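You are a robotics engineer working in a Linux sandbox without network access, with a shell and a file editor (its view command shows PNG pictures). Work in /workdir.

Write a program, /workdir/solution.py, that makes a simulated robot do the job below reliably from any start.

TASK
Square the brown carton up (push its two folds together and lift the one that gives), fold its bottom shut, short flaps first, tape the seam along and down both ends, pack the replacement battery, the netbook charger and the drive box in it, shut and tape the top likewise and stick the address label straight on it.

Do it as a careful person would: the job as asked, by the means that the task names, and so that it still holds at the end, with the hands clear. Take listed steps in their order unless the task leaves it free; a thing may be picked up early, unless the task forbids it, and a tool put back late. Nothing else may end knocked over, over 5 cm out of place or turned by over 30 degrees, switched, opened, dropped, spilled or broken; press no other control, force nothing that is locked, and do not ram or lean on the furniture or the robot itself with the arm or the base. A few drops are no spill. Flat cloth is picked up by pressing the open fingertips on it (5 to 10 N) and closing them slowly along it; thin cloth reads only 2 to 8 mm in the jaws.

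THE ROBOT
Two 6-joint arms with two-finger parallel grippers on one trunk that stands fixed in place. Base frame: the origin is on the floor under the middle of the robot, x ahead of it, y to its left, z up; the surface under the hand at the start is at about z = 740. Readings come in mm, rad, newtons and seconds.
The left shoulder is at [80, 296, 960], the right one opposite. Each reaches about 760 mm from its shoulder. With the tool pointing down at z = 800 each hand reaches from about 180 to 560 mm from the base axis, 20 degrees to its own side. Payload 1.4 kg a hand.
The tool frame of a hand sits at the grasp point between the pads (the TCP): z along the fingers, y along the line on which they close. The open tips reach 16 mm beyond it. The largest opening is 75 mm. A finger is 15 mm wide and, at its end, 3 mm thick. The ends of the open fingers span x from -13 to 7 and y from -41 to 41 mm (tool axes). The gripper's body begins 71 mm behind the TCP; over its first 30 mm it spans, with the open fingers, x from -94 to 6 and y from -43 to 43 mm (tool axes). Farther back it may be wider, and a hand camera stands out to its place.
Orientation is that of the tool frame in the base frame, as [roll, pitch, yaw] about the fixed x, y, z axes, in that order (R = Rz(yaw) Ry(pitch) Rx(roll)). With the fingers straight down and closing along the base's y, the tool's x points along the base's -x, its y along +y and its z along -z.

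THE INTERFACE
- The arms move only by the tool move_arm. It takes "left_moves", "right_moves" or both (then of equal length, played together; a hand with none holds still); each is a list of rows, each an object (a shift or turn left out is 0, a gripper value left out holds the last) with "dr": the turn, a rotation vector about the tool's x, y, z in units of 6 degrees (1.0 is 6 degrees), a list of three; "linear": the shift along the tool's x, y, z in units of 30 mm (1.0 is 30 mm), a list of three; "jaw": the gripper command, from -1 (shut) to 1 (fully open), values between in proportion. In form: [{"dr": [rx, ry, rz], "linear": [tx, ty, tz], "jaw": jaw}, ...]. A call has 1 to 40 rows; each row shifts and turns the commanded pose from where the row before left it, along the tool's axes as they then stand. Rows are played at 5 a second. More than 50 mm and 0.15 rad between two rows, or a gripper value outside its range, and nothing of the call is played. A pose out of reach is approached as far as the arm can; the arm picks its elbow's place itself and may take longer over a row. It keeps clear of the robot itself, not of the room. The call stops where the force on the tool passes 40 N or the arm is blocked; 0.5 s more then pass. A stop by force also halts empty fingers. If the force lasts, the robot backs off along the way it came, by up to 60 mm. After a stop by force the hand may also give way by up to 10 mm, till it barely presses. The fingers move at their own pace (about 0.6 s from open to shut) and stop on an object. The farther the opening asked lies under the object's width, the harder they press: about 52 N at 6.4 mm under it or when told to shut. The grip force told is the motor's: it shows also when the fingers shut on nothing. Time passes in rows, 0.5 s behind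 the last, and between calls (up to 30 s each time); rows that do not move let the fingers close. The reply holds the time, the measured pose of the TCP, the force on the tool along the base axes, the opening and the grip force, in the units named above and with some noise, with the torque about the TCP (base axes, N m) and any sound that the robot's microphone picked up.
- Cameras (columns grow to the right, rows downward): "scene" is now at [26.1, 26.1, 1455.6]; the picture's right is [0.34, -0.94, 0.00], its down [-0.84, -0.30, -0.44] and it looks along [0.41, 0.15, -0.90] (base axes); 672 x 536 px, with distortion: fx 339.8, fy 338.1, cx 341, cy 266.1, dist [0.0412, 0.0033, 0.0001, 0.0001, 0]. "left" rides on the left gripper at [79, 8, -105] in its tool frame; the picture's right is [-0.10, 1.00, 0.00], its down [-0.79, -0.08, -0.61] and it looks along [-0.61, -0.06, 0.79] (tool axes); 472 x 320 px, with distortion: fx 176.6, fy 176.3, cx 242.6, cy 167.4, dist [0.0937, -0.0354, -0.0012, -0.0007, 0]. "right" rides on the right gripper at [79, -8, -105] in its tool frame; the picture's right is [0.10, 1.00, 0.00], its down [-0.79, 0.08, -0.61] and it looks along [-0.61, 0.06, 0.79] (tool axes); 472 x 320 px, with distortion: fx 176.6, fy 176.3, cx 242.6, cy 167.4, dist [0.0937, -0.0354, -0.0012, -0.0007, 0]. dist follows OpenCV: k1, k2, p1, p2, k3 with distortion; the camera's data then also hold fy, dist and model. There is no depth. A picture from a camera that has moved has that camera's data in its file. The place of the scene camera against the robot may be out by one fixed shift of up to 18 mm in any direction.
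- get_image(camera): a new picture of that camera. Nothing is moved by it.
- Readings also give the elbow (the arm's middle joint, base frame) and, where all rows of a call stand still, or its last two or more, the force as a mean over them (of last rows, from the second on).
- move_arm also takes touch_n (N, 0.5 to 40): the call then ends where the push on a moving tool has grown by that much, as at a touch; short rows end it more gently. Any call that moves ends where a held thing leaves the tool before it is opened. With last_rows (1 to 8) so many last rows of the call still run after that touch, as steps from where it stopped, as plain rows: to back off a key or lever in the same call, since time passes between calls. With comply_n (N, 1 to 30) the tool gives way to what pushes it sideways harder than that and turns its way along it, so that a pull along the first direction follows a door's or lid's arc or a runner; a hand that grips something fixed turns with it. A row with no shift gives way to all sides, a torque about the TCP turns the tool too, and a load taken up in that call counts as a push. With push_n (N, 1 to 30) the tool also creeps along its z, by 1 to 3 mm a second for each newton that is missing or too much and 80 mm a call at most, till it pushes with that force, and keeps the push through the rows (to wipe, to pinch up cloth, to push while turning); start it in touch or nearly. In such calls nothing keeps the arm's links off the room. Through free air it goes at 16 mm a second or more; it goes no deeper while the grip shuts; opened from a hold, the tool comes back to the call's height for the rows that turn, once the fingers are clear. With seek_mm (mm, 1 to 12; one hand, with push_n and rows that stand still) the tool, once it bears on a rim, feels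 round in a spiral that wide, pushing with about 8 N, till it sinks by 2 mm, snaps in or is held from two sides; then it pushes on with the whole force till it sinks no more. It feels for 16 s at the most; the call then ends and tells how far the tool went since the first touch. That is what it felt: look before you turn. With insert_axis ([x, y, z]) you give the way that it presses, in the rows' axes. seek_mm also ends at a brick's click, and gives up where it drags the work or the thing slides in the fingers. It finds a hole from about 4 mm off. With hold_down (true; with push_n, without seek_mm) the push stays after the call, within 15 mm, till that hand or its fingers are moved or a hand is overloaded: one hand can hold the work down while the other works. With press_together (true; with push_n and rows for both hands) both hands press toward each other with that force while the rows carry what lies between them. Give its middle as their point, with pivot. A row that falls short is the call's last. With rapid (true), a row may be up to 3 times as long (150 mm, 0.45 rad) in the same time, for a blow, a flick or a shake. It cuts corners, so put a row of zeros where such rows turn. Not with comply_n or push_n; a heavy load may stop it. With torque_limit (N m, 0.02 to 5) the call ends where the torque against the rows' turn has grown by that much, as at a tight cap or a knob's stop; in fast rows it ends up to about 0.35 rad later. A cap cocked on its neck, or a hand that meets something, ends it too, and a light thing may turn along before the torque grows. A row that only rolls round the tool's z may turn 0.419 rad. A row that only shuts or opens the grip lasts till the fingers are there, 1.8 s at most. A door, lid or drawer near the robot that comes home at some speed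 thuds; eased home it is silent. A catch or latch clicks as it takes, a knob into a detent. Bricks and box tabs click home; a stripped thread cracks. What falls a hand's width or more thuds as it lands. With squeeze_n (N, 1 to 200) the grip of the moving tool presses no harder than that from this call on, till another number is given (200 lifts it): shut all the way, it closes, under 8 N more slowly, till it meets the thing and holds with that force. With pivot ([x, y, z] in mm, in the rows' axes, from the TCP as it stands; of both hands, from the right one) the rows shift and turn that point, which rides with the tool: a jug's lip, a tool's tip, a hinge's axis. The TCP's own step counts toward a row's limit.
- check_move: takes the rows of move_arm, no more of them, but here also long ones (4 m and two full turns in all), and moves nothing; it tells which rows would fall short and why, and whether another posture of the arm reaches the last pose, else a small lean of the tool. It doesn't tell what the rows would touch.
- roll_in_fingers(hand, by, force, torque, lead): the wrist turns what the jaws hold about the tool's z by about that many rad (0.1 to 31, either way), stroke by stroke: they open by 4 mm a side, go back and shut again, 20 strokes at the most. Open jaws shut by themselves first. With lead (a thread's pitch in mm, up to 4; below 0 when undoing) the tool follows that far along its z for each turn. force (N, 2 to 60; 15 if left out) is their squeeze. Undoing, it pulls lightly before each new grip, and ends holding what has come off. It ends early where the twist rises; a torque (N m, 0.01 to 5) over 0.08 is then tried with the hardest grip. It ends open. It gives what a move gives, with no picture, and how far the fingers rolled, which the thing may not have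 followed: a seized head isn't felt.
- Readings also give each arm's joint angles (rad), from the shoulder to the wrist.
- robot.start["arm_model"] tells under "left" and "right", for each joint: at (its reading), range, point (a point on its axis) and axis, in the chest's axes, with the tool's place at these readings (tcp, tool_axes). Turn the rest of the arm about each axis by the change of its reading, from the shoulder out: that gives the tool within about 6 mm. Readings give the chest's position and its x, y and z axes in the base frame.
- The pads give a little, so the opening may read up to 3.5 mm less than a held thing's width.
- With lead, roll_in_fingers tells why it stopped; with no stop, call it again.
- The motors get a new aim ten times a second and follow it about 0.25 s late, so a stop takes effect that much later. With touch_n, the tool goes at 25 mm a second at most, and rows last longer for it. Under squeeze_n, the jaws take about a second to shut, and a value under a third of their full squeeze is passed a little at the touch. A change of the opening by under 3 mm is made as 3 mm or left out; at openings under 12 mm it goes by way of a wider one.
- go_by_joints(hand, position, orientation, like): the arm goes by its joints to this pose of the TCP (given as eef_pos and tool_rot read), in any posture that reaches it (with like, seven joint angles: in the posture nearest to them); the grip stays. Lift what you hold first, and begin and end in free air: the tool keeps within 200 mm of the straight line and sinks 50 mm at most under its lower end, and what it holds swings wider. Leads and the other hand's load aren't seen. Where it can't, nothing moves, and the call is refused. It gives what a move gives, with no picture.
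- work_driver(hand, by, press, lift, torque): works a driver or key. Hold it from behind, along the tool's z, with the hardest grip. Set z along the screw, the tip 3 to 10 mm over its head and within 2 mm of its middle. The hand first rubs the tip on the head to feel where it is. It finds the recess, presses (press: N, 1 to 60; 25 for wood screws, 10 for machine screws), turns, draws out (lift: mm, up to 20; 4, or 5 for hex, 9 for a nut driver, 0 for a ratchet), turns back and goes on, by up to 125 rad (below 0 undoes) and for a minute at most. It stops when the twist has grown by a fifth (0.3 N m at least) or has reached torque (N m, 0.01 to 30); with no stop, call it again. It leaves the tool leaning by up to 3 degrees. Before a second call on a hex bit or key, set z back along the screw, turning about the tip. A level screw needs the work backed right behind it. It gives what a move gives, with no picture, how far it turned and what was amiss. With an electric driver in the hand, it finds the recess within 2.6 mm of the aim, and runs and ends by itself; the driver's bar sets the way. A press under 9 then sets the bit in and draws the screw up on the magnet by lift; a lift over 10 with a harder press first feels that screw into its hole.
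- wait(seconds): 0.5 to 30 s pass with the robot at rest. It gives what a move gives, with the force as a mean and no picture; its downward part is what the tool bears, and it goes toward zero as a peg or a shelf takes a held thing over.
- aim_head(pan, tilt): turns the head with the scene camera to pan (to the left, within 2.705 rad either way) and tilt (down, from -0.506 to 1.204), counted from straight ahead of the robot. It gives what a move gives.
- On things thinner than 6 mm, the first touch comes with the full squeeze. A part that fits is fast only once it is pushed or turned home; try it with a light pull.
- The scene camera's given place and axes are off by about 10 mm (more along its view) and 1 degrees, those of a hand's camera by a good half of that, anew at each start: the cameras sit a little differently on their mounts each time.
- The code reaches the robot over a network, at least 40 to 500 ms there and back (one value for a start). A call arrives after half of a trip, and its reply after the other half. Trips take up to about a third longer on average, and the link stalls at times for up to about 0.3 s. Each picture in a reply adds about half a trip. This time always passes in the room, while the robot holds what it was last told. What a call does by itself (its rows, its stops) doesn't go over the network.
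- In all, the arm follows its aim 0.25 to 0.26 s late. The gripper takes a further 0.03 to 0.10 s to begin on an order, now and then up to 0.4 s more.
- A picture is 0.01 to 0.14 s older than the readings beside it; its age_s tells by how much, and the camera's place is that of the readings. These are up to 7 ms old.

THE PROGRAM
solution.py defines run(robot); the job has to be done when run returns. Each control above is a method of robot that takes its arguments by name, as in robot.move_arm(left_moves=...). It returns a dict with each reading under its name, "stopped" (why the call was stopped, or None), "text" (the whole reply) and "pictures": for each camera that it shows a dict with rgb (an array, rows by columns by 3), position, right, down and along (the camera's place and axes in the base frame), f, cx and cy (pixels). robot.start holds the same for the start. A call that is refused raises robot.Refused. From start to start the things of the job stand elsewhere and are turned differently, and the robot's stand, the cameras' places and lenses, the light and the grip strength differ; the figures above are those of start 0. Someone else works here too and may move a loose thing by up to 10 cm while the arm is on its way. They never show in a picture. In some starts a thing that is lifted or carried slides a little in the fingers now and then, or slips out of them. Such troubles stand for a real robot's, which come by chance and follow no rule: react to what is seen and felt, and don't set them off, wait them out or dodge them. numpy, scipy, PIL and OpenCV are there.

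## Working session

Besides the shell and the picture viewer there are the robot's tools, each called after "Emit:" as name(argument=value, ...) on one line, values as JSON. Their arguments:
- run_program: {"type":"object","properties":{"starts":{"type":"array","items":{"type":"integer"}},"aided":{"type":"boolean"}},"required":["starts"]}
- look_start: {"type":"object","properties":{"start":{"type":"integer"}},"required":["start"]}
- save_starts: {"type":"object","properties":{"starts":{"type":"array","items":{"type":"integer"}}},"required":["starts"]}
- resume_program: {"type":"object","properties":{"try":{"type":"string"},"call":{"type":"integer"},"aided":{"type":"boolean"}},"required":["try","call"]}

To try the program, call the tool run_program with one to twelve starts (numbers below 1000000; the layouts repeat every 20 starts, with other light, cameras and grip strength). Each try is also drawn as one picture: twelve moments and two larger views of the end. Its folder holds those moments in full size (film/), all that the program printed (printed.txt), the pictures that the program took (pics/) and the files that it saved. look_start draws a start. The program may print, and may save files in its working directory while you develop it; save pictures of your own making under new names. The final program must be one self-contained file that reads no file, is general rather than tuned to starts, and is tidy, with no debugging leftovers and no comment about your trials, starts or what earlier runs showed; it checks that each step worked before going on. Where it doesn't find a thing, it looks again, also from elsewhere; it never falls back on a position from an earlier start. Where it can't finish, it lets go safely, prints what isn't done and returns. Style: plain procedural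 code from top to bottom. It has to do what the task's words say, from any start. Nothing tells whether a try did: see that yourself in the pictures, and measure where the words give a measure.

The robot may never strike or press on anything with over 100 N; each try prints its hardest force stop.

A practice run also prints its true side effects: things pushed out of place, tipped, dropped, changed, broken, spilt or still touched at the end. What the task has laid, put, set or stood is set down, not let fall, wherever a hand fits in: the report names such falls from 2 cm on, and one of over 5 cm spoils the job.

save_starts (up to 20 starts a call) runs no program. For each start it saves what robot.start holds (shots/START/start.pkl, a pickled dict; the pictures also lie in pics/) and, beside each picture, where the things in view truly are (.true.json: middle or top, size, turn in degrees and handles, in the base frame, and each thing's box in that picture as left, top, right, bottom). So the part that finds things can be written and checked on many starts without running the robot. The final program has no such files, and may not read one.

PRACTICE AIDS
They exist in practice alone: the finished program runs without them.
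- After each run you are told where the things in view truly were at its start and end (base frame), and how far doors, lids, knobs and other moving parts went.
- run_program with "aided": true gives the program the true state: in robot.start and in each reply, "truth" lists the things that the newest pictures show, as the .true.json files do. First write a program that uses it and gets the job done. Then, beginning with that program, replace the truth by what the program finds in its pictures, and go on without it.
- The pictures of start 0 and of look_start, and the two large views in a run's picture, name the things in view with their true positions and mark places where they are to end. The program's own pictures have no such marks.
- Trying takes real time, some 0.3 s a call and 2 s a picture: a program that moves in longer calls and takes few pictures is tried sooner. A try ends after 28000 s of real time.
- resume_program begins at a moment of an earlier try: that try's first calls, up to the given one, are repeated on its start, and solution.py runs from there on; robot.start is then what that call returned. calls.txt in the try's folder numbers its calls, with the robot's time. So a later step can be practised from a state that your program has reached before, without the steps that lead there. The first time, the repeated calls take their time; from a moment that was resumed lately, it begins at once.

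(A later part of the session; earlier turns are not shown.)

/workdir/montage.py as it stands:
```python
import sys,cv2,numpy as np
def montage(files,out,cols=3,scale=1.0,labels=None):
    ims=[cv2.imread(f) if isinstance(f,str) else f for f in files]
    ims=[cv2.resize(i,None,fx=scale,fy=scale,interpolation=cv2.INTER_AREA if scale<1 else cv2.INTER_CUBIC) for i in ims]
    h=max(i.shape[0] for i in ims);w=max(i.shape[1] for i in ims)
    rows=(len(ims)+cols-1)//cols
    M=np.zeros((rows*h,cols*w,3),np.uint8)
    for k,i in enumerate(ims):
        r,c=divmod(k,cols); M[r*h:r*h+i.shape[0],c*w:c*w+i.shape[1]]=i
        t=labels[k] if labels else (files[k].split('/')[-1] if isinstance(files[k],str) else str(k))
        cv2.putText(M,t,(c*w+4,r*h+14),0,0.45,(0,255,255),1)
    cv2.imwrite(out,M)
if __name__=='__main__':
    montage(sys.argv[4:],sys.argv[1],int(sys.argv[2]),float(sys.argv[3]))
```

```bash
cd /workdir; sed -n '/===== 7/,$p' runs/106_start170/log.txt | grep -v "heard\|leaflet" | cut -c1-200 | tail -42; head -3 runs/106_start160/log.txt | cut -c200-500; ls runs/106_start160 | grep "^v0[0-6]" | head -8; ls runs/106_start166 | grep "^v10[012].*png"; cat t88.py; cat off.py
```

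```text
  [470] tell_apart [406.1 131.4 184.7 161.   89.8  90.2  85.6  83.9   1. ]
  [480] take gun right True 21.8
  [483] STOP stopped in row 24 (right hand): the arm was blocked; the commanded pose is now the measured one
  [497] settle r [  2.   1. -19.]
  [503] grip_seen gun [-0.  0.  4.] [-0. -0. -0.]
  [516] run_roller [-4. -5.  5.] [2. 1. 0.] r [ 1.  2. 10.]
  [523] run_roller [ -6. -10.   5.] [2. 8. 0.] r [ 2.  5. 13.]
  [532] STOP stopped in row 9 (right hand): the arm was blocked; the commanded pose is now the measured one
  [535] STOP stopped in row 10 (right hand): the arm was blocked; the commanded pose is now the measured one
  [539] STOP stopped in row 8 (right hand): the arm was blocked; the commanded pose is now the measured one
  [542] STOP stopped in row 7 (right hand): the arm was blocked; the commanded pose is now the measured one
Trouble: the tape gun ran off its way
  [546] STOP stopped in row 11 (right hand): the arm was blocked; the commanded pose is now the measured one
  [553] grip_seen gun [-0.  0. -0.] [-0.  3. -0.]
  [558] set_down r [ 0. -0.  0.]
  [561] put_down right [ 532.9 -308.7   59.8]
  [564] refit carton scene 0.48 [451.6 131.2 188.  161.   89.8  90.2  79.1  82.8  -1.4]
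  [566] refit carton scene 0.49 [447.7 130.7 188.2 161.   89.9  90.4  50.8  38.2   1.4]
  [566] refit carton scene 0.54 [449.3 130.2 188.  161.   89.9  89.9  79.1  80.7  -0.1]
  [566] tell_apart [449.3 130.2 188.  161.   89.9  89.9  79.1  80.7  -0.1]
  [573] refit carton scene 0.50 [448.6 129.3 187.7 161.   89.9  89.8  78.1  79.8  -1. ]
  [583] refit carton scene 0.51 [395.4 120.3 183.9 161.   89.8  89.9  82.6  76.7   1.3]
  [583] locate carton scene 16 [395.4 120.3 183.9 161.   89.8  89.9  82.6  76.7   1.3]
  [598] refit carton scene 0.50 [398.1 119.5 183.9 161.   89.7  89.8  78.7  70.8   1.2]
  [598] locate carton scene 13 [398.1 119.5 183.9 161.   89.7  89.8  78.7  70.8   1.2]
  [598] slide carton [410. 120. 180.] [398.1 119.5 183.9 161.   89.7  89.8  78.7  70.8   1.2]
  [607] take gun right True 21.8
  [620] settle r [-2. -1. 13.]
  [626] grip_seen gun [-1.  0.  3.] [-0. -0. -0.]
  [639] run_roller [-4. -4.  8.] [2. 1. 0.] r [ 1.  0. 12.]
  [646] STOP stopped in row 15 (right hand): the arm was blocked; the commanded pose is now the measured one
  [648] run_roller [-7. -7.  8.] [2. 7. 0.] r [ 2.  2. 14.]
  [650] settle l [-4.  2. -5.]
  [656] STOP stopped in row 9 (right hand): the arm was blocked; the commanded pose is now the measured one
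  [661] STOP stopped in row 8 (right hand): the arm was blocked; the commanded pose is now the measured one
  [664] STOP stopped in row 7 (right hand): the arm was blocked; the commanded pose is now the measured one
Trouble: the tape gun ran off its way
  [668] STOP stopped in row 11 (right hand): the arm was blocked; the commanded pose is now the measured one
  [675] grip_seen gun [-0.  0. -1.] [-0.  3. -0.]
  [682] set_down r [-1. -2.  2.]
  [685] put_down right [ 533.9 -306.5   60.6]
Not done 7 tape the bottom

box': array([342., 399., 164.]), 'battery': array([647., 432.,   0.]), 'charger': array([499., 134., 122.])}

v006_scene.pkl
v006_scene.png
v009_left.pkl
v009_left.png
v012_left.pkl
v012_left.png
v015_left.pkl
v015_left.png
v1001_right.png
v1013_scene.png
v1015_scene.png
v1019_scene.png
v1021_scene.png
v1028_scene.png
exec(open('off.py').read())
ims=[]
for f in sys.argv[2:]:
    v=load_view(f); t=things[sys.argv[1]]; print(t.state); print(refit(v,t,125),t.state,[ (x['centre'],x['yaw']) for x in v.truth or [] if x['name']==NAMES[sys.argv[1]]]); im=drawn(v,3,[t],True); raw=drawn.__globals__['cv2'].resize(v.rgb[:,:,::-1],None,fx=3,fy=3,interpolation=cv2.INTER_CUBIC); ims.append(im)
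h=max(i.shape[0] for i in ims)
cv2.imwrite('tmp/m.png',np.hstack([np.pad(i,((0,h-i.shape[0]),(0,4),(0,0))) for i in ims]))
for f in open('/workdir/parts.txt').read().split()+['debug']: exec(open(f'/workdir/src/{f}.py').read())
print=_print
import sys,glob
from montage import montage
bot.arms={s:SimpleNamespace(side=s,bias=np.zeros(6),drive=np.zeros(6),cal=np.zeros(15),load=None,held=None,holds=(),push=np.zeros(3),point=TIP,jaw=40.,width=40.,q=vec(-0.95,0,1.25,1.2,np.pi/2,0)) for s in SIDES}
L,R=bot.arms['left'],bot.arms['right']
def load_view(path,camera=None,whole=True):
    d=pickle.load(open(path,'rb')); camera=camera or path[:-4].split('_')[-1]
    if whole and 'things' in d: set_world(d)
    else:
        for h,a in bot.arms.items(): vars(a).update({k:v for k,v in d['arms'][h].items() if k!='cal'})
    v=view_from({'pictures':{camera:d['p']}},camera); v.rgb=d['p']['rgb']; v.truth=d.get('truth'); return v
def drawn(view,k=2,shown=None,crop=True):
    im=cv2.resize(view.rgb[:,:,::-1],None,fx=k,fy=k,interpolation=cv2.INTER_CUBIC); mask=open_pixels(view); pose=camera_pose(view); U=[]
    cs=cv2.findContours((cv2.resize(mask,None,fx=k,fy=k)>.99).astype('u1'),cv2.RETR_LIST,cv2.CHAIN_APPROX_SIMPLE)[0]; cv2.drawContours(im,cs,-1,(255,0,255),1)
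    for t in shown or things.values():
        m=edge_marks(view,t,mask,3); e=edge_errors(view,pose,parts_of(t),m)
        for u,e_,w in zip(m.pixels+m.normal*e[:,None],e,m.weight):
            u=(u+.5)*k-.5; U.append(u); cv2.circle(im,tuple((u*16).astype(int)),14,(0,255,0) if abs(e_)<1 and w>.2 else (0,0,255),-1,cv2.LINE_AA,4)
    if crop and U: lo=np.maximum(np.min(U,0)-25,0).astype(int); hi=(np.max(U,0)+25).astype(int); im=im[lo[1]:hi[1],lo[0]:hi[0]]
    return im
def truth_of(run):
    T={}
    for f in sorted(glob.glob(f'/workdir/runs/{run}/*.pkl')):
        for t in pickle.load(open(f,'rb')).get('truth') or []: T[t['name']]=t
    return T
```

```bash
cd /workdir; export OMP_NUM_THREADS=1 OPENBLAS_NUM_THREADS=1; python montage.py tmp/m.png 3 0.85 runs/106_start160/v006_scene.png runs/106_start166/v1013_scene.png runs/106_start166/v1015_scene.png; grep -n "^5[23][0-9]\|^44[4-7]" runs/106_start170/calls.txt | cut -c1-160 | head -12
```

```text
444:444 1048.2 s move_arm
445:445 1050.8 s move_arm
446:446 1052.9 s move_arm
447:447 1056.0 s move_arm
520:520 1225.2 s move_arm
521:521 1228.7 s move_arm
522:522 1232.3 s move_arm
523:523 1236.0 s move_arm
524:524 1241.2 s move_arm
525:525 1242.5 s move_arm
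526:526 1243.9 s move_arm
527:527 1246.2 s move_arm
```

View /workdir/tmp/m.png

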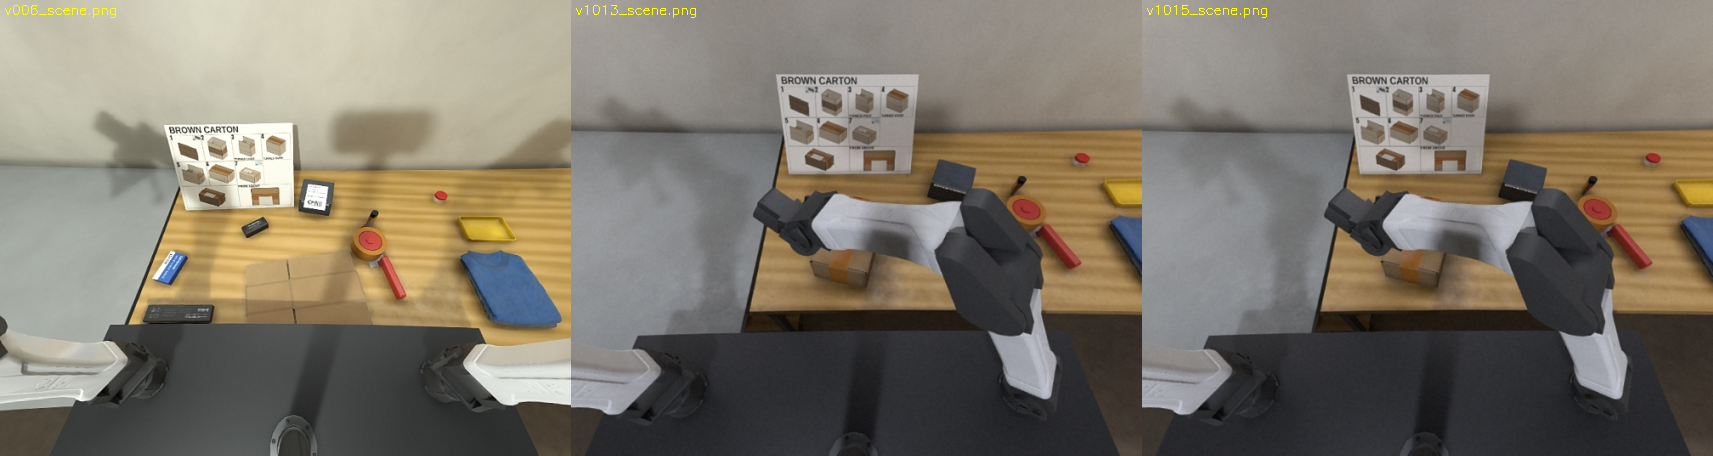

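```bash
cd /workdir; wc -l src/*; ls
```

```text
    10 src/cam0.py
   133 src/debug.py
    89 src/edge0.py
   292 src/fold.py
   447 src/handle.py
   125 src/kin.py
   182 src/label.py
   123 src/main.py
   269 src/motion.py
    81 src/motion0.py
   181 src/pack.py
   180 src/room.py
   315 src/square.py
   150 src/survey.py
   248 src/tape.py
   109 src/things.py
   113 src/tip.py
   224 src/vision.py
  3271 total
alldry.sh
biases.py
cal0.py
cal1.py
cal2.py
dev.py
dry.py
ed.py
exp
final.sh
fuzz.sh
fz
jumps.py
last.sh
lay.py
layouts.py
leads.txt
log.txt
mk.sh
montage.py
off.py
parts.txt
pics
rect.py
runs
scan1.py
scan10.py
scan11.py
scan2.py
scan3.py
scan4.py
scan5.py
scan6.py
scan7.py
scan8.py
scan9.py
shots
show.sh
solution.py
src
src_dbg
src_old
src_old2
src_old3
start0
t1.py
t10.py
t11.py
t12.py
t13.py
t14.py
t15.py
t16.py
t17.py
t18.py
t19.py
t2.py
t20.py
t21.py
t22.py
t23.py
t24.py
t25.py
t26.py
t27.py
t28.py
t29.py
t3.py
t4.py
t40.py
t41.py
t42.py
t43.py
t44.py
t45.py
t46.py
t47.py
t5.py
t50.py
t51.py
t52.py
t53.py
t6.py
t60.py
t61.py
t62.py
t7.py
t70.py
t71.py
t72.py
t73.py
t74.py
t75.py
t76.py
t77.py
t78.py
t79.py
t8.py
t80.py
t81.py
t82.py
t83.py
t84.py
t85.py
t86.py
t87.py
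t88.py
t89.py
t9.py
t90.py
t91.py
t92.py
t93.py
tmp
tr.py
vo.py
```

```bash
cd /workdir; cat src/vision.py src/survey.py
```

```text
# ---------------------------------------------------------------- seeing

# How brightness, green / blue and red / green change from a part of each kind to what lies round it.
CONTRAST = np.array([(1.2, 0.6, 0.6), (-1.3, 0, 0), (0.8, 11, -18), (0.2, 0.6, -2), (0, 1.8, -0.5), (-2.5, 1.5, 0), (0, -1, -4.5)])


def view_from(reply, camera):
    picture = reply["pictures"][camera]
    rgb = cv2.GaussianBlur(picture["rgb"].astype(np.float32), (0, 0), 0.7) + 8
    view = SimpleNamespace(
        camera=camera, f=vec(picture["f"], picture.get("fy", picture["f"])), c=vec(picture["cx"], picture["cy"]),
        dist=np.array(picture.get("dist", [0.0] * 5)), position=np.array(picture["position"], float),
        axes=Rot.from_matrix(axes_of(picture["right"], picture["down"], picture["along"])).as_matrix(),
        colours=np.dstack([rgb.mean(2), np.log(rgb[..., 1] / rgb[..., 2]), np.log(rgb[..., 0] / rgb[..., 1])]),
        arms={side: (arm.q + flex(arm, arm.q), arm.width) for side, arm in bot.arms.items()}, nudge=np.zeros(6))
    if camera in SIDES:
        p, R = forward(camera, bot.arms[camera].q)[:2]
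        view.position, view.axes = (view.position - p) @ R, R.T @ view.axes
    return view


def look(camera):
    call("wait", seconds=0.5)
    return view_from(call("get_image", camera=camera), camera)


def shifted(pose, by):
    return pose[0] + by[:3], Rot.from_rotvec(by[3:]).as_matrix() @ pose[1]


def camera_pose(view):
    if view.camera == "scene":
        return shifted((view.position, view.axes), bot.scene_cal + view.nudge)
    cal = bot.arms[view.camera].cal
    p, R = true_pose(view.camera, view.arms[view.camera][0], cal)
    position, axes = shifted((view.position, view.axes), cal[9:])
    return shifted((p + R @ position, R @ axes), view.nudge)


def project(view, pose, points):
    d = (points - pose[0]) @ pose[1]
    x, y = np.moveaxis(d[..., :2] / np.maximum(d[..., 2:], 1e-3), -1, 0)
    k1, k2, p1, p2, k3 = view.dist
    r2 = np.minimum(x * x + y * y, 3.0)
    g = 1 + r2 * (k1 + r2 * (k2 + r2 * k3))
    bent = np.stack([x * g + 2 * p1 * x * y + p2 * (r2 + 2 * x * x), y * g + p1 * (r2 + 2 * y * y) + 2 * p2 * x * y], -1)
    return np.where(x[..., None] ** 2 + y[..., None] ** 2 < 4, view.c + view.f * bent, -99)


def sample(image, pixels, blank=0):
    at = pixels.reshape(-1, 2).astype(np.float32)
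    padded = np.resize(at, (len(at) // 1000 + 1, 1000, 2))
    values = cv2.remap(image, padded, None, cv2.INTER_LINEAR, borderValue=blank)
    return values.reshape((-1,) + image.shape[2:])[:len(at)].reshape(pixels.shape[:-1] + image.shape[2:])


def hit_distance(eye, rays, box):
    """How far along unit rays a box is met (infinite where it is not)."""
    start, way = (eye - box[0]) @ box[1], rays @ box[1] + 1e-9
    a, b = (-box[2] - start) / way, (box[2] - start) / way
    near, far = np.minimum(a, b).max(-1), np.maximum(a, b).min(-1)
    return np.where((near < far) & (far > 0), near, np.inf)


def open_pixels(view):
    """1 where the robot itself is not in the picture, else 0."""
    rows, columns = view.colours.shape[:2]
    grid = np.dstack(np.meshgrid(np.arange(1.5, columns, 4), np.arange(1.5, rows, 4)))
    flat = cv2.undistortPoints(((grid - view.c) / view.f).reshape(-1, 1, 2), np.eye(3), view.dist)[:, 0]
    eye, axes = camera_pose(view)
    rays = unit(np.c_[flat, np.ones(len(flat))]) @ axes.T
    balls = np.vstack([body(bot.arms[side], q, width, holds=()) for side, (q, width) in view.arms.items()])
    to = balls[:, :3] - eye
    balls, to = balls[size(to) > balls[:, 3] + 25], to[size(to) > balls[:, 3] + 25]
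    clear = (rays @ to.T < np.sqrt(size(to) ** 2 - (balls[:, 3] + 2) ** 2)).all(1) & np.isinf(hit_distance(eye, rays, CHEST))
    mask = cv2.resize(clear.reshape(grid.shape[:2]).astype(np.float32), (columns, rows))
    return cv2.erode(mask, np.ones((7, 7)), borderValue=0)


def silhouette(piece, eye, spacing):
    """Points round a part as it is seen from the eye, with the outward direction at each."""
    middle, axes, half, _, bevel = piece
    a = np.radians(np.arange(5.625, 360, 11.25))
    ring = np.c_[np.cos(a), np.sin(a)] * bevel + np.sign(np.c_[np.cos(a), np.sin(a)]) * (half[:2] - bevel)
    corners = middle + np.vstack([np.c_[ring, np.full(len(a), z)] for z in (-half[2], half[2])]) @ axes.T
    d = (corners - eye) @ tool_axes(middle - eye, vec(0.6, 0.7, 0.3))
    hull = cv2.convexHull((1000 * d[:, :2] / np.maximum(d[:, 2:], 1)).astype(np.float32), returnPoints=False)[:, 0]
    start, edge = corners[hull], corners[np.roll(hull, -1)] - corners[hull]
    ends = np.cumsum(size(edge))
    at = np.arange(spacing / 2, ends[-1], spacing)
    i = np.searchsorted(ends, at)
    points = start[i] + edge[i] * (1 - (ends[i] - at) / size(edge[i]))[:, None]
    outward = unit(np.cross(edge[i], points - eye))
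    return points, outward * np.sign(((points - middle) * outward).sum(1))[:, None]


def outline(parts, eye, spacing, others=(), inner=False):
    """Visible edge points of a thing's parts: the points, their outward directions and the number of their part.

    Edges of card that are seen against other card count only if inner is set; then it is also told which these are."""
    points, outward = zip(*[silhouette(piece, eye, spacing) for piece in parts])
    number = np.repeat(np.arange(len(parts)), [len(p) for p in points])
    points, outward = np.vstack(points), np.vstack(outward)
    kinds, faces = (np.array([piece[i] for piece in parts])[number] for i in (3, 1))
    rays, far = unit(points + 4 * outward - eye), size(points - eye)
    keep, within = kinds != UNSEEN, np.zeros(len(points), bool)
    for k, piece in enumerate(list(parts) + list(others)):
        met = hit_distance(eye, rays, (piece[0], piece[1], piece[2] - piece[4] * vec(0.12, 0.12, 0)))
        met[number == k] = np.inf
        flush = (np.abs(faces[:, :, 2] @ piece[1][:, 2]) > 0.95) & (met < far + 25)
        alike = (kinds == piece[3]) & np.isfinite(met)
        keep &= np.where(alike, inner & (kinds == CARD) & ~flush & (met > far - 5), met > far - 1)
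        within |= alike
    return (points[keep], outward[keep], number[keep], within[keep])[:3 + inner]


def contrast(view, pose, parts, points, outward, number, mask, wood=None):
    """How much the picture looks like an edge at each point, from -1 to 1, and how far the point is in view."""
    narrow = np.array([piece[2][:2].min() for piece in parts])[number, None]
    depth = np.minimum(narrow, 5 + narrow / 14)
    inside, outside = project(view, pose, points - outward * depth), project(view, pose, points + outward * np.maximum(depth, 6))
    inner, outer = sample(view.colours, inside, 1), sample(view.colours, outside, 1)
    weights, seen = CONTRAST[[parts[k][3] for k in number]], sample(mask, inside)
    fits = [np.clip((differ(inner, around) * weights).sum(-1), -1, 1) for around in (outer, outer if wood is None else wood)]
    return (fits[0] + fits[1]) / 2 * seen, seen


def differ(inner, outer):
    change = outer - inner
    change[..., 0] = np.log(np.maximum(outer[..., 0], 1) / np.maximum(inner[..., 0], 1))
    return change


def wood_colour(view, pose, mask):
    pixels = project(view, pose, np.dstack(np.meshgrid(np.arange(250, 620, 10.0), np.arange(-500, 280, 10.0), TABLE)).reshape(-1, 3))
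    pixels = pixels[sample(mask, pixels) > 0.99]
    return np.median(sample(view.colours, pixels), axis=0) if len(pixels) > 600 else None


def other_parts(thing):
    return [piece for t in things.values() if t is not thing for piece in parts_of(t)]


def search(view, thing, xs, ys, yaws):
    """Put the thing at that place within the ranges where the picture fits it best, and tell how well."""
    pose, mask, best = camera_pose(view), open_pixels(view), (-1.0, thing.state)
    for piece in other_parts(thing):
        cv2.fillConvexPoly(mask, project(view, pose, silhouette(piece, pose[0], 5)[0]).round().astype(np.int32), 0)
    wood = wood_colour(view, pose, mask)
    tiles = [np.array_split(np.arange(*span, 5.0), np.ceil((span[1] - span[0]) / 170)) for span in (xs, ys)]
    for tile in [np.dstack(np.meshgrid(x, y, 0.0)).reshape(-1, 3) for x in tiles[0] for y in tiles[1]]:
        middle = tile.mean(0)
        for yaw in yaws:
            parts = parts_of(thing, np.r_[middle[:2], yaw, thing.state[3:]])
            points, outward, number = outline(parts, pose[0], max(p[2].max() for p in parts) / 5)
            fit, seen = contrast(view, pose, parts, points + (tile - middle)[:, None], outward, number, mask, wood)
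            score = fit.sum(1) / np.maximum(seen.sum(1), 0.7 * len(points))
            score[on_table(parts[0][0] + tile - middle) < parts[0][2][:2].min() / 2 - 20] = -1
            if score.max() > best[0]:
                best = score.max(), np.r_[tile[score.argmax(), :2], yaw, thing.state[3:]]
    thing.state = best[1]
    return best[0]


def edge_marks(view, thing, mask, reach):
    """Where the picture shows the thing's edges, looking up to reach pixels from where they should be."""
    pose, parts = camera_pose(view), parts_of(thing)
    spacing = 4.5 * size(parts[0][0] - pose[0]) / view.f[0]
    edges = outline(parts, pose[0], spacing, other_parts(thing), True)
    points, outward, number, within = (one[sample(mask, project(view, pose, edges[0])) > 0.99] for one in edges)
    pixels = project(view, pose, points)
    along = unit(project(view, pose, points + unit(np.cross(outward, points - pose[0]))) - pixels)
    normal = along[:, ::-1] * vec(1, -1)
    normal *= np.sign(((project(view, pose, points + outward) - pixels) * normal).sum(1))[:, None]
    offsets = np.arange(-reach - 1, reach + 2)
    across = offsets[:, None] * normal[:, None]
    profile = sum(sample(view.colours, (pixels + k * along)[:, None] + across, 1) for k in (-1.5, 0, 1.5)) / 3
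    change = profile[:, 2:] - profile[:, :-2]
    change[..., 0] /= maximum_filter1d(profile[..., 0], 9, axis=1)[:, 1:-1] + 1
    strength = (change * CONTRAST[[parts[k][3] for k in number], None].reshape(-1, 1, 3)).sum(-1)
    card = np.array([parts[k][3] == CARD for k in number], bool)
    strength[card] = np.maximum(strength[card] * ~within[card, None], 1.3 * np.abs(change[card, :, 0]))
    peak = np.pad((strength[:, 1:-1] >= strength[:, :-2]) & (strength[:, 1:-1] >= strength[:, 2:]), ((0, 0), (1, 1)))
    k = np.clip((peak * strength * np.exp(-(offsets[1:-1] / reach) ** 2)).argmax(1), 1, 2 * reach - 1)
    before, top, after = (strength[np.arange(len(k)), k + i] for i in (-1, 0, 1))
    shift = k - reach + np.clip((before - after) / np.minimum(2 * (before - 2 * top + after), -1e-6), -1, 1)
    weight = np.clip((top - 0.08) / 0.25, 0, 1) * peak[np.arange(len(k)), k]
    own = np.array([(point - parts[k][0]) @ parts[k][1] for point, k in zip(points, number)]).reshape(-1, 3)
    return SimpleNamespace(own=own, number=number, pixels=pixels + shift[:, None] * normal, normal=normal, weight=weight)


def edge_errors(view, pose, parts, marks):
    middles, axes = (np.array([p[i] for p in parts])[marks.number] for i in (0, 1))
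    return ((project(view, pose, middles + apply(axes, marks.own)) - marks.pixels) * marks.normal).sum(1)


def adjust(views, shown, free, reaches=(6, 4, 3), more=list):
    """Change the free arrays till the edges of the shown things lie where the views have them.

    Each entry of free is (array, expected values, their spread); more gives further errors to make small.
    Tells the share of edges that fit in each view."""
    expected, spread = (np.concatenate([np.broadcast_to(f[i], f[0].shape) for f in free]) for i in (1, 2))

    def errors(x):
        for (array, _, _), values in zip(free, np.split(expected + x * spread, np.cumsum([len(f[0]) for f in free]))):
            array[:] = values
        parts = [parts_of(thing) for thing in shown]
        return [np.concatenate([edge_errors(view, pose, p, m) for p, m in zip(parts, row)])
                for view, pose, row in zip(views, map(camera_pose, views), marks)] + [np.ravel(more())]

    x = (np.concatenate([f[0] for f in free]) - expected) / spread
    for reach in reaches:
        marks = [[edge_marks(view, thing, mask, reach) for thing in shown] for view, mask in zip(views, map(open_pixels, views))]
        weights = [np.concatenate([m.weight for m in row]) for row in marks] + [np.full(np.size(more()), 30.0)]
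        e = np.concatenate(errors(x))
        slope = np.column_stack([(np.concatenate(errors(x + 1e-3 * step)) - e) / 1e-3 for step in np.eye(len(x))])
        change = np.zeros(len(x))
        for scale in np.geomspace(reach, max(0.5, reach / 6), 8):
            w = np.concatenate(weights) / (1 + ((e + slope @ change) / scale) ** 2)
            change = -np.linalg.solve(slope.T @ (slope * w[:, None]) + np.eye(len(x)), slope.T @ (e * w) + x)
        x = x + change
        left = errors(x)
    return [((np.abs(e) < 1) & (w > 0.2)).sum() / max(len(e), 20) for e, w in zip(left[:-1], weights)]

# ---------------------------------------------------------------- getting to know the table and the arms

# Where each thing is looked for first, and then: the ranges of x and y, and the turns to try.
PLACES = {"leaflet": ((640, 950), (-80, 380), range(-102, -77, 3)),
          "feeder": ((450, 830), (-420, 120), range(-132, -47, 7)),
          "gun": ((280, 660), (-640, -160), range(-35, 46, 5)),
          "carton": ((180, 580), (-240, 200), range(-126, -53, 3)),
          "drive box": ((170, 730), (-300, 520), range(0, 180, 12)),
          "battery": ((170, 730), (-300, 520), range(0, 180, 6)),
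          "charger": ((170, 730), (-300, 520), range(0, 180, 12))}
ANYWHERE = (170, 950), (-640, 520), range(-180, 180, 8)
HEAD_TURNS = (0, 1.0), (0.35, 0.9), (-0.35, 0.9), (0, 0.75)
MOUNT = {side: (vec(79, 8 * s, -105), axes_of(vec(-0.10 * s, 1, 0), vec(-0.79, -0.08 * s, -0.61), vec(-0.61, -0.06 * s, 0.79)))
         for side, s in zip(SIDES, (1, -1))}
APEXES = np.array([(5.5, 39.5, 16), (5.5, -39.5, 16)])       # the open fingertips as a hand's camera sees them
ARM_SPREAD = np.r_[np.radians([1, 1, 1.2, 3, 1.5, 1.5]), 8, 8, 6, 6, 6, 6, np.radians([0.7, 0.7, 0.7])]
SCENE_SPREAD = np.r_[13, 13, 13, np.radians([1, 1, 1])]
NUDGE_SPREAD = np.r_[0.7, 0.7, 0.7, np.radians([0.12, 0.12, 0.12])]


def find_all():
    """Find every thing in the scene picture. For those that don't show, the head turns, and then the whole table is searched."""
    for k, (pan, tilt) in enumerate(HEAD_TURNS * 2):
        call("aim_head", pan=pan, tilt=tilt)
        view, widely = look("scene"), k >= len(HEAD_TURNS)
        bot.table = bot.table or table_edges(view)
        for name in [name for name in PLACES if name not in things]:
            thing = new_thing(name, 0, 0, 0)
            if search(view, thing, *(ANYWHERE if widely else PLACES[name])) > (0.5 if widely else 0.42):
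                adjust([view], [thing], [(thing.state, thing.state.copy(), 15.0)])
            else:
                del things[name]
        if len(things) == len(PLACES):
            if (pan, tilt) != HEAD_TURNS[0]:
                call("aim_head", pan=HEAD_TURNS[0][0], tilt=HEAD_TURNS[0][1])
                view = look("scene")
            return view
    raise Trouble("not found: " + ", ".join(name for name in PLACES if name not in things))


def in_sight(arm, pose, targets):
    """Which targets the hand's camera sees from each pose, past the fingers, and how far away they are."""
    (p, R), (position, axes) = pose, MOUNT[arm.side]
    d = (targets - (p + R @ position)[..., None, :]) @ (R @ axes)
    u, v = np.abs(d[..., 0]) / np.maximum(d[..., 2], 1), d[..., 1] / np.maximum(d[..., 2], 1)
    return (u < 1.05) & (v > -0.75) & ((v < -0.05) | ((u > 0.35 + v * 1.1) & (v < 0.6))), size(d)


def survey_poses(arm, targets, count):
    """Poses that differ much in their joint angles and that all show many of the targets."""
    q = np.random.default_rng(1).uniform([-0.3, -0.1, 0.6, -0.3, 0.6, -1.8], [1.3, 1.1, 2.1, 1.4, 2.55, 1.8], (12000, 6))
    p, R = true_pose(arm.side, q, arm.cal)
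    seen, far = in_sight(arm, (p, R), targets)
    worth = (seen * np.minimum(1, 330 / far)).sum(1) * (ease_of(arm, (p, R)) > 40) * (p[:, 2] > 850)
    best = np.argsort(-worth)[:250]
    chosen = [best[0]]
    while len(chosen) < count:
        unlike = size((q[best, None] - q[chosen]) * vec(2, 2, 2, 1.5, 1.5, 0.7)).min(1)
        chosen.append(best[np.argmax(unlike * worth[best])])
    order = [chosen.pop(0)]
    while chosen:
        order.append(chosen.pop(int(np.argmin(size(q[chosen] - q[order[-1]])))))
    return list(zip(p[order], R[order]))


def align(view):
    """Nudge a hand's view so that the things lie where its picture has them."""
    (eye, axes), mask = camera_pose(view), open_pixels(view)
    sweep = np.radians(np.arange(-8, 8.1, 1.0))
    turns = np.stack(np.meshgrid(sweep, sweep, sweep[2::3]), -1).reshape(-1, 3) @ axes.T
    score = 0
    for thing in things.values():
        parts = parts_of(thing)
        points, outward, number = outline(parts, eye, max(p[2].max() for p in parts) / 5, other_parts(thing))
        points = eye + (points - eye) @ Rot.from_rotvec(turns).as_matrix()
        score = score + (contrast(view, (eye, axes), parts, points, outward, number, mask)[0]).sum(1)
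    view.nudge[3:] = turns[np.argmax(score)]
    adjust([view], list(things.values()), [(view.nudge, view.nudge.copy(), vec(12, 12, 12, 0.04, 0.04, 0.04))], (8, 6, 4, 3))


def apex_pixels(view):
    return project(view, shifted((view.position, view.axes), bot.arms[view.camera].cal[9:]), APEXES)


def seen_apexes(views):
    """Where several pictures of one hand's camera show its open fingertips."""
    bright = np.percentile([view.colours[..., 0] for view in views], 85, axis=0).astype(np.float32)
    found = []
    for at in apex_pixels(views[0]):
        grid = at + np.dstack(np.meshgrid(*[np.arange(-10, 10.1, 0.25)] * 2))
        patch = sample(bright, grid)
        labels = cv2.connectedComponents((patch < (patch.min() + np.median(patch[:40])) / 2).astype(np.uint8))[1]
        finger = grid[labels == labels[-1, patch[-1].argmin()]]
        found.append(finger[finger[:, 1] < finger[:, 1].min() + 3].mean(0))
    return np.array(found)


def calibrate(scene, series):
    """Work out the true places of the cameras, the hands and the things together, from a series of views by each hand."""
    views, shown = [scene] + sum(series, []), list(things.values())
    for view in views[1:]:
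        align(view)
    free = [(bot.scene_cal, 0, SCENE_SPREAD)] + [(arm.cal, 0, ARM_SPREAD) for arm in bot.arms.values()]
    free += [(thing.state, thing.state.copy(), 30.0) for thing in shown] + [(view.nudge, 0, NUDGE_SPREAD) for view in views[1:]]
    adjust(views, shown, free, (4, 5, 4))
    apexes = np.array([seen_apexes(one) for one in series])
    return adjust(views, shown, free, (4, 3), lambda: apexes - [apex_pixels(one[0]) for one in series])


def table_edges(view):
    """The x of the table's near edge and the y of its left edge, as far as the picture shows its wood."""
    pose, mask = camera_pose(view), open_pixels(view)
    xs, ys = np.arange(150, 620, 5.0), np.arange(600, -500, -5.0)
    pixels = project(view, pose, np.dstack(np.meshgrid(xs, ys, TABLE)))
    change = differ(sample(view.colours, pixels, 1), wood_colour(view, pose, mask))
    wood = (np.abs(change) < vec(0.6, 0.25, 0.12)).all(-1) & (sample(mask, pixels) > 0.99)
    wood = cv2.morphologyEx(wood.astype(np.uint8), cv2.MORPH_OPEN, np.ones((5, 5)))
    return np.percentile(xs[wood.argmax(1)[wood.any(1)]], 35), np.percentile(ys[wood.argmax(0)[wood.any(0)]], 65)


def on_table(points):
    """How far from the table's edges points lie."""
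    return np.minimum(points[..., 0] - bot.table[0], bot.table[1] - points[..., 1])


def survey():
    """Find the things and calibrate the robot on them. Until they are found, the hands keep off all the room that they may take."""
    for cal in [bot.scene_cal] + [arm.cal for arm in bot.arms.values()]:
        cal[:] = 0
    for arm in bot.arms.values():
        arm.goal = pose_of(arm)
    new_thing("all", 0, 0, 0, model=[part((450, 0, 0), (400, 700, 85), UNSEEN), part((800, 150, 133), (190, 300, 133), UNSEEN)])
    park(*bot.arms.values())
    things.clear()
    scene, series = find_all(), []
    targets = [parts_of(things[name])[0][0] for name in ITEMS + ("feeder", "gun")] * 2
    origin, axes = frame_of(things["carton"].state)
    targets += [origin + axes @ vec(x, y, 5) for x in (-110, 250) for y in (-110, 110)]
    for arm in bot.arms.values():
        series.append([])
        for pose in survey_poses(arm, np.array(targets), 9):
            travel(arm, pose)
            series[-1].append(look(arm.side))
        park(arm)
    if np.median(calibrate(scene, series)) < 0.4:
        raise Trouble("the cameras' pictures don't agree")
    for arm in bot.arms.values():
        arm.goal, arm.bias = pose_of(arm), np.zeros(6)
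    bot.table = table_edges(scene)
```

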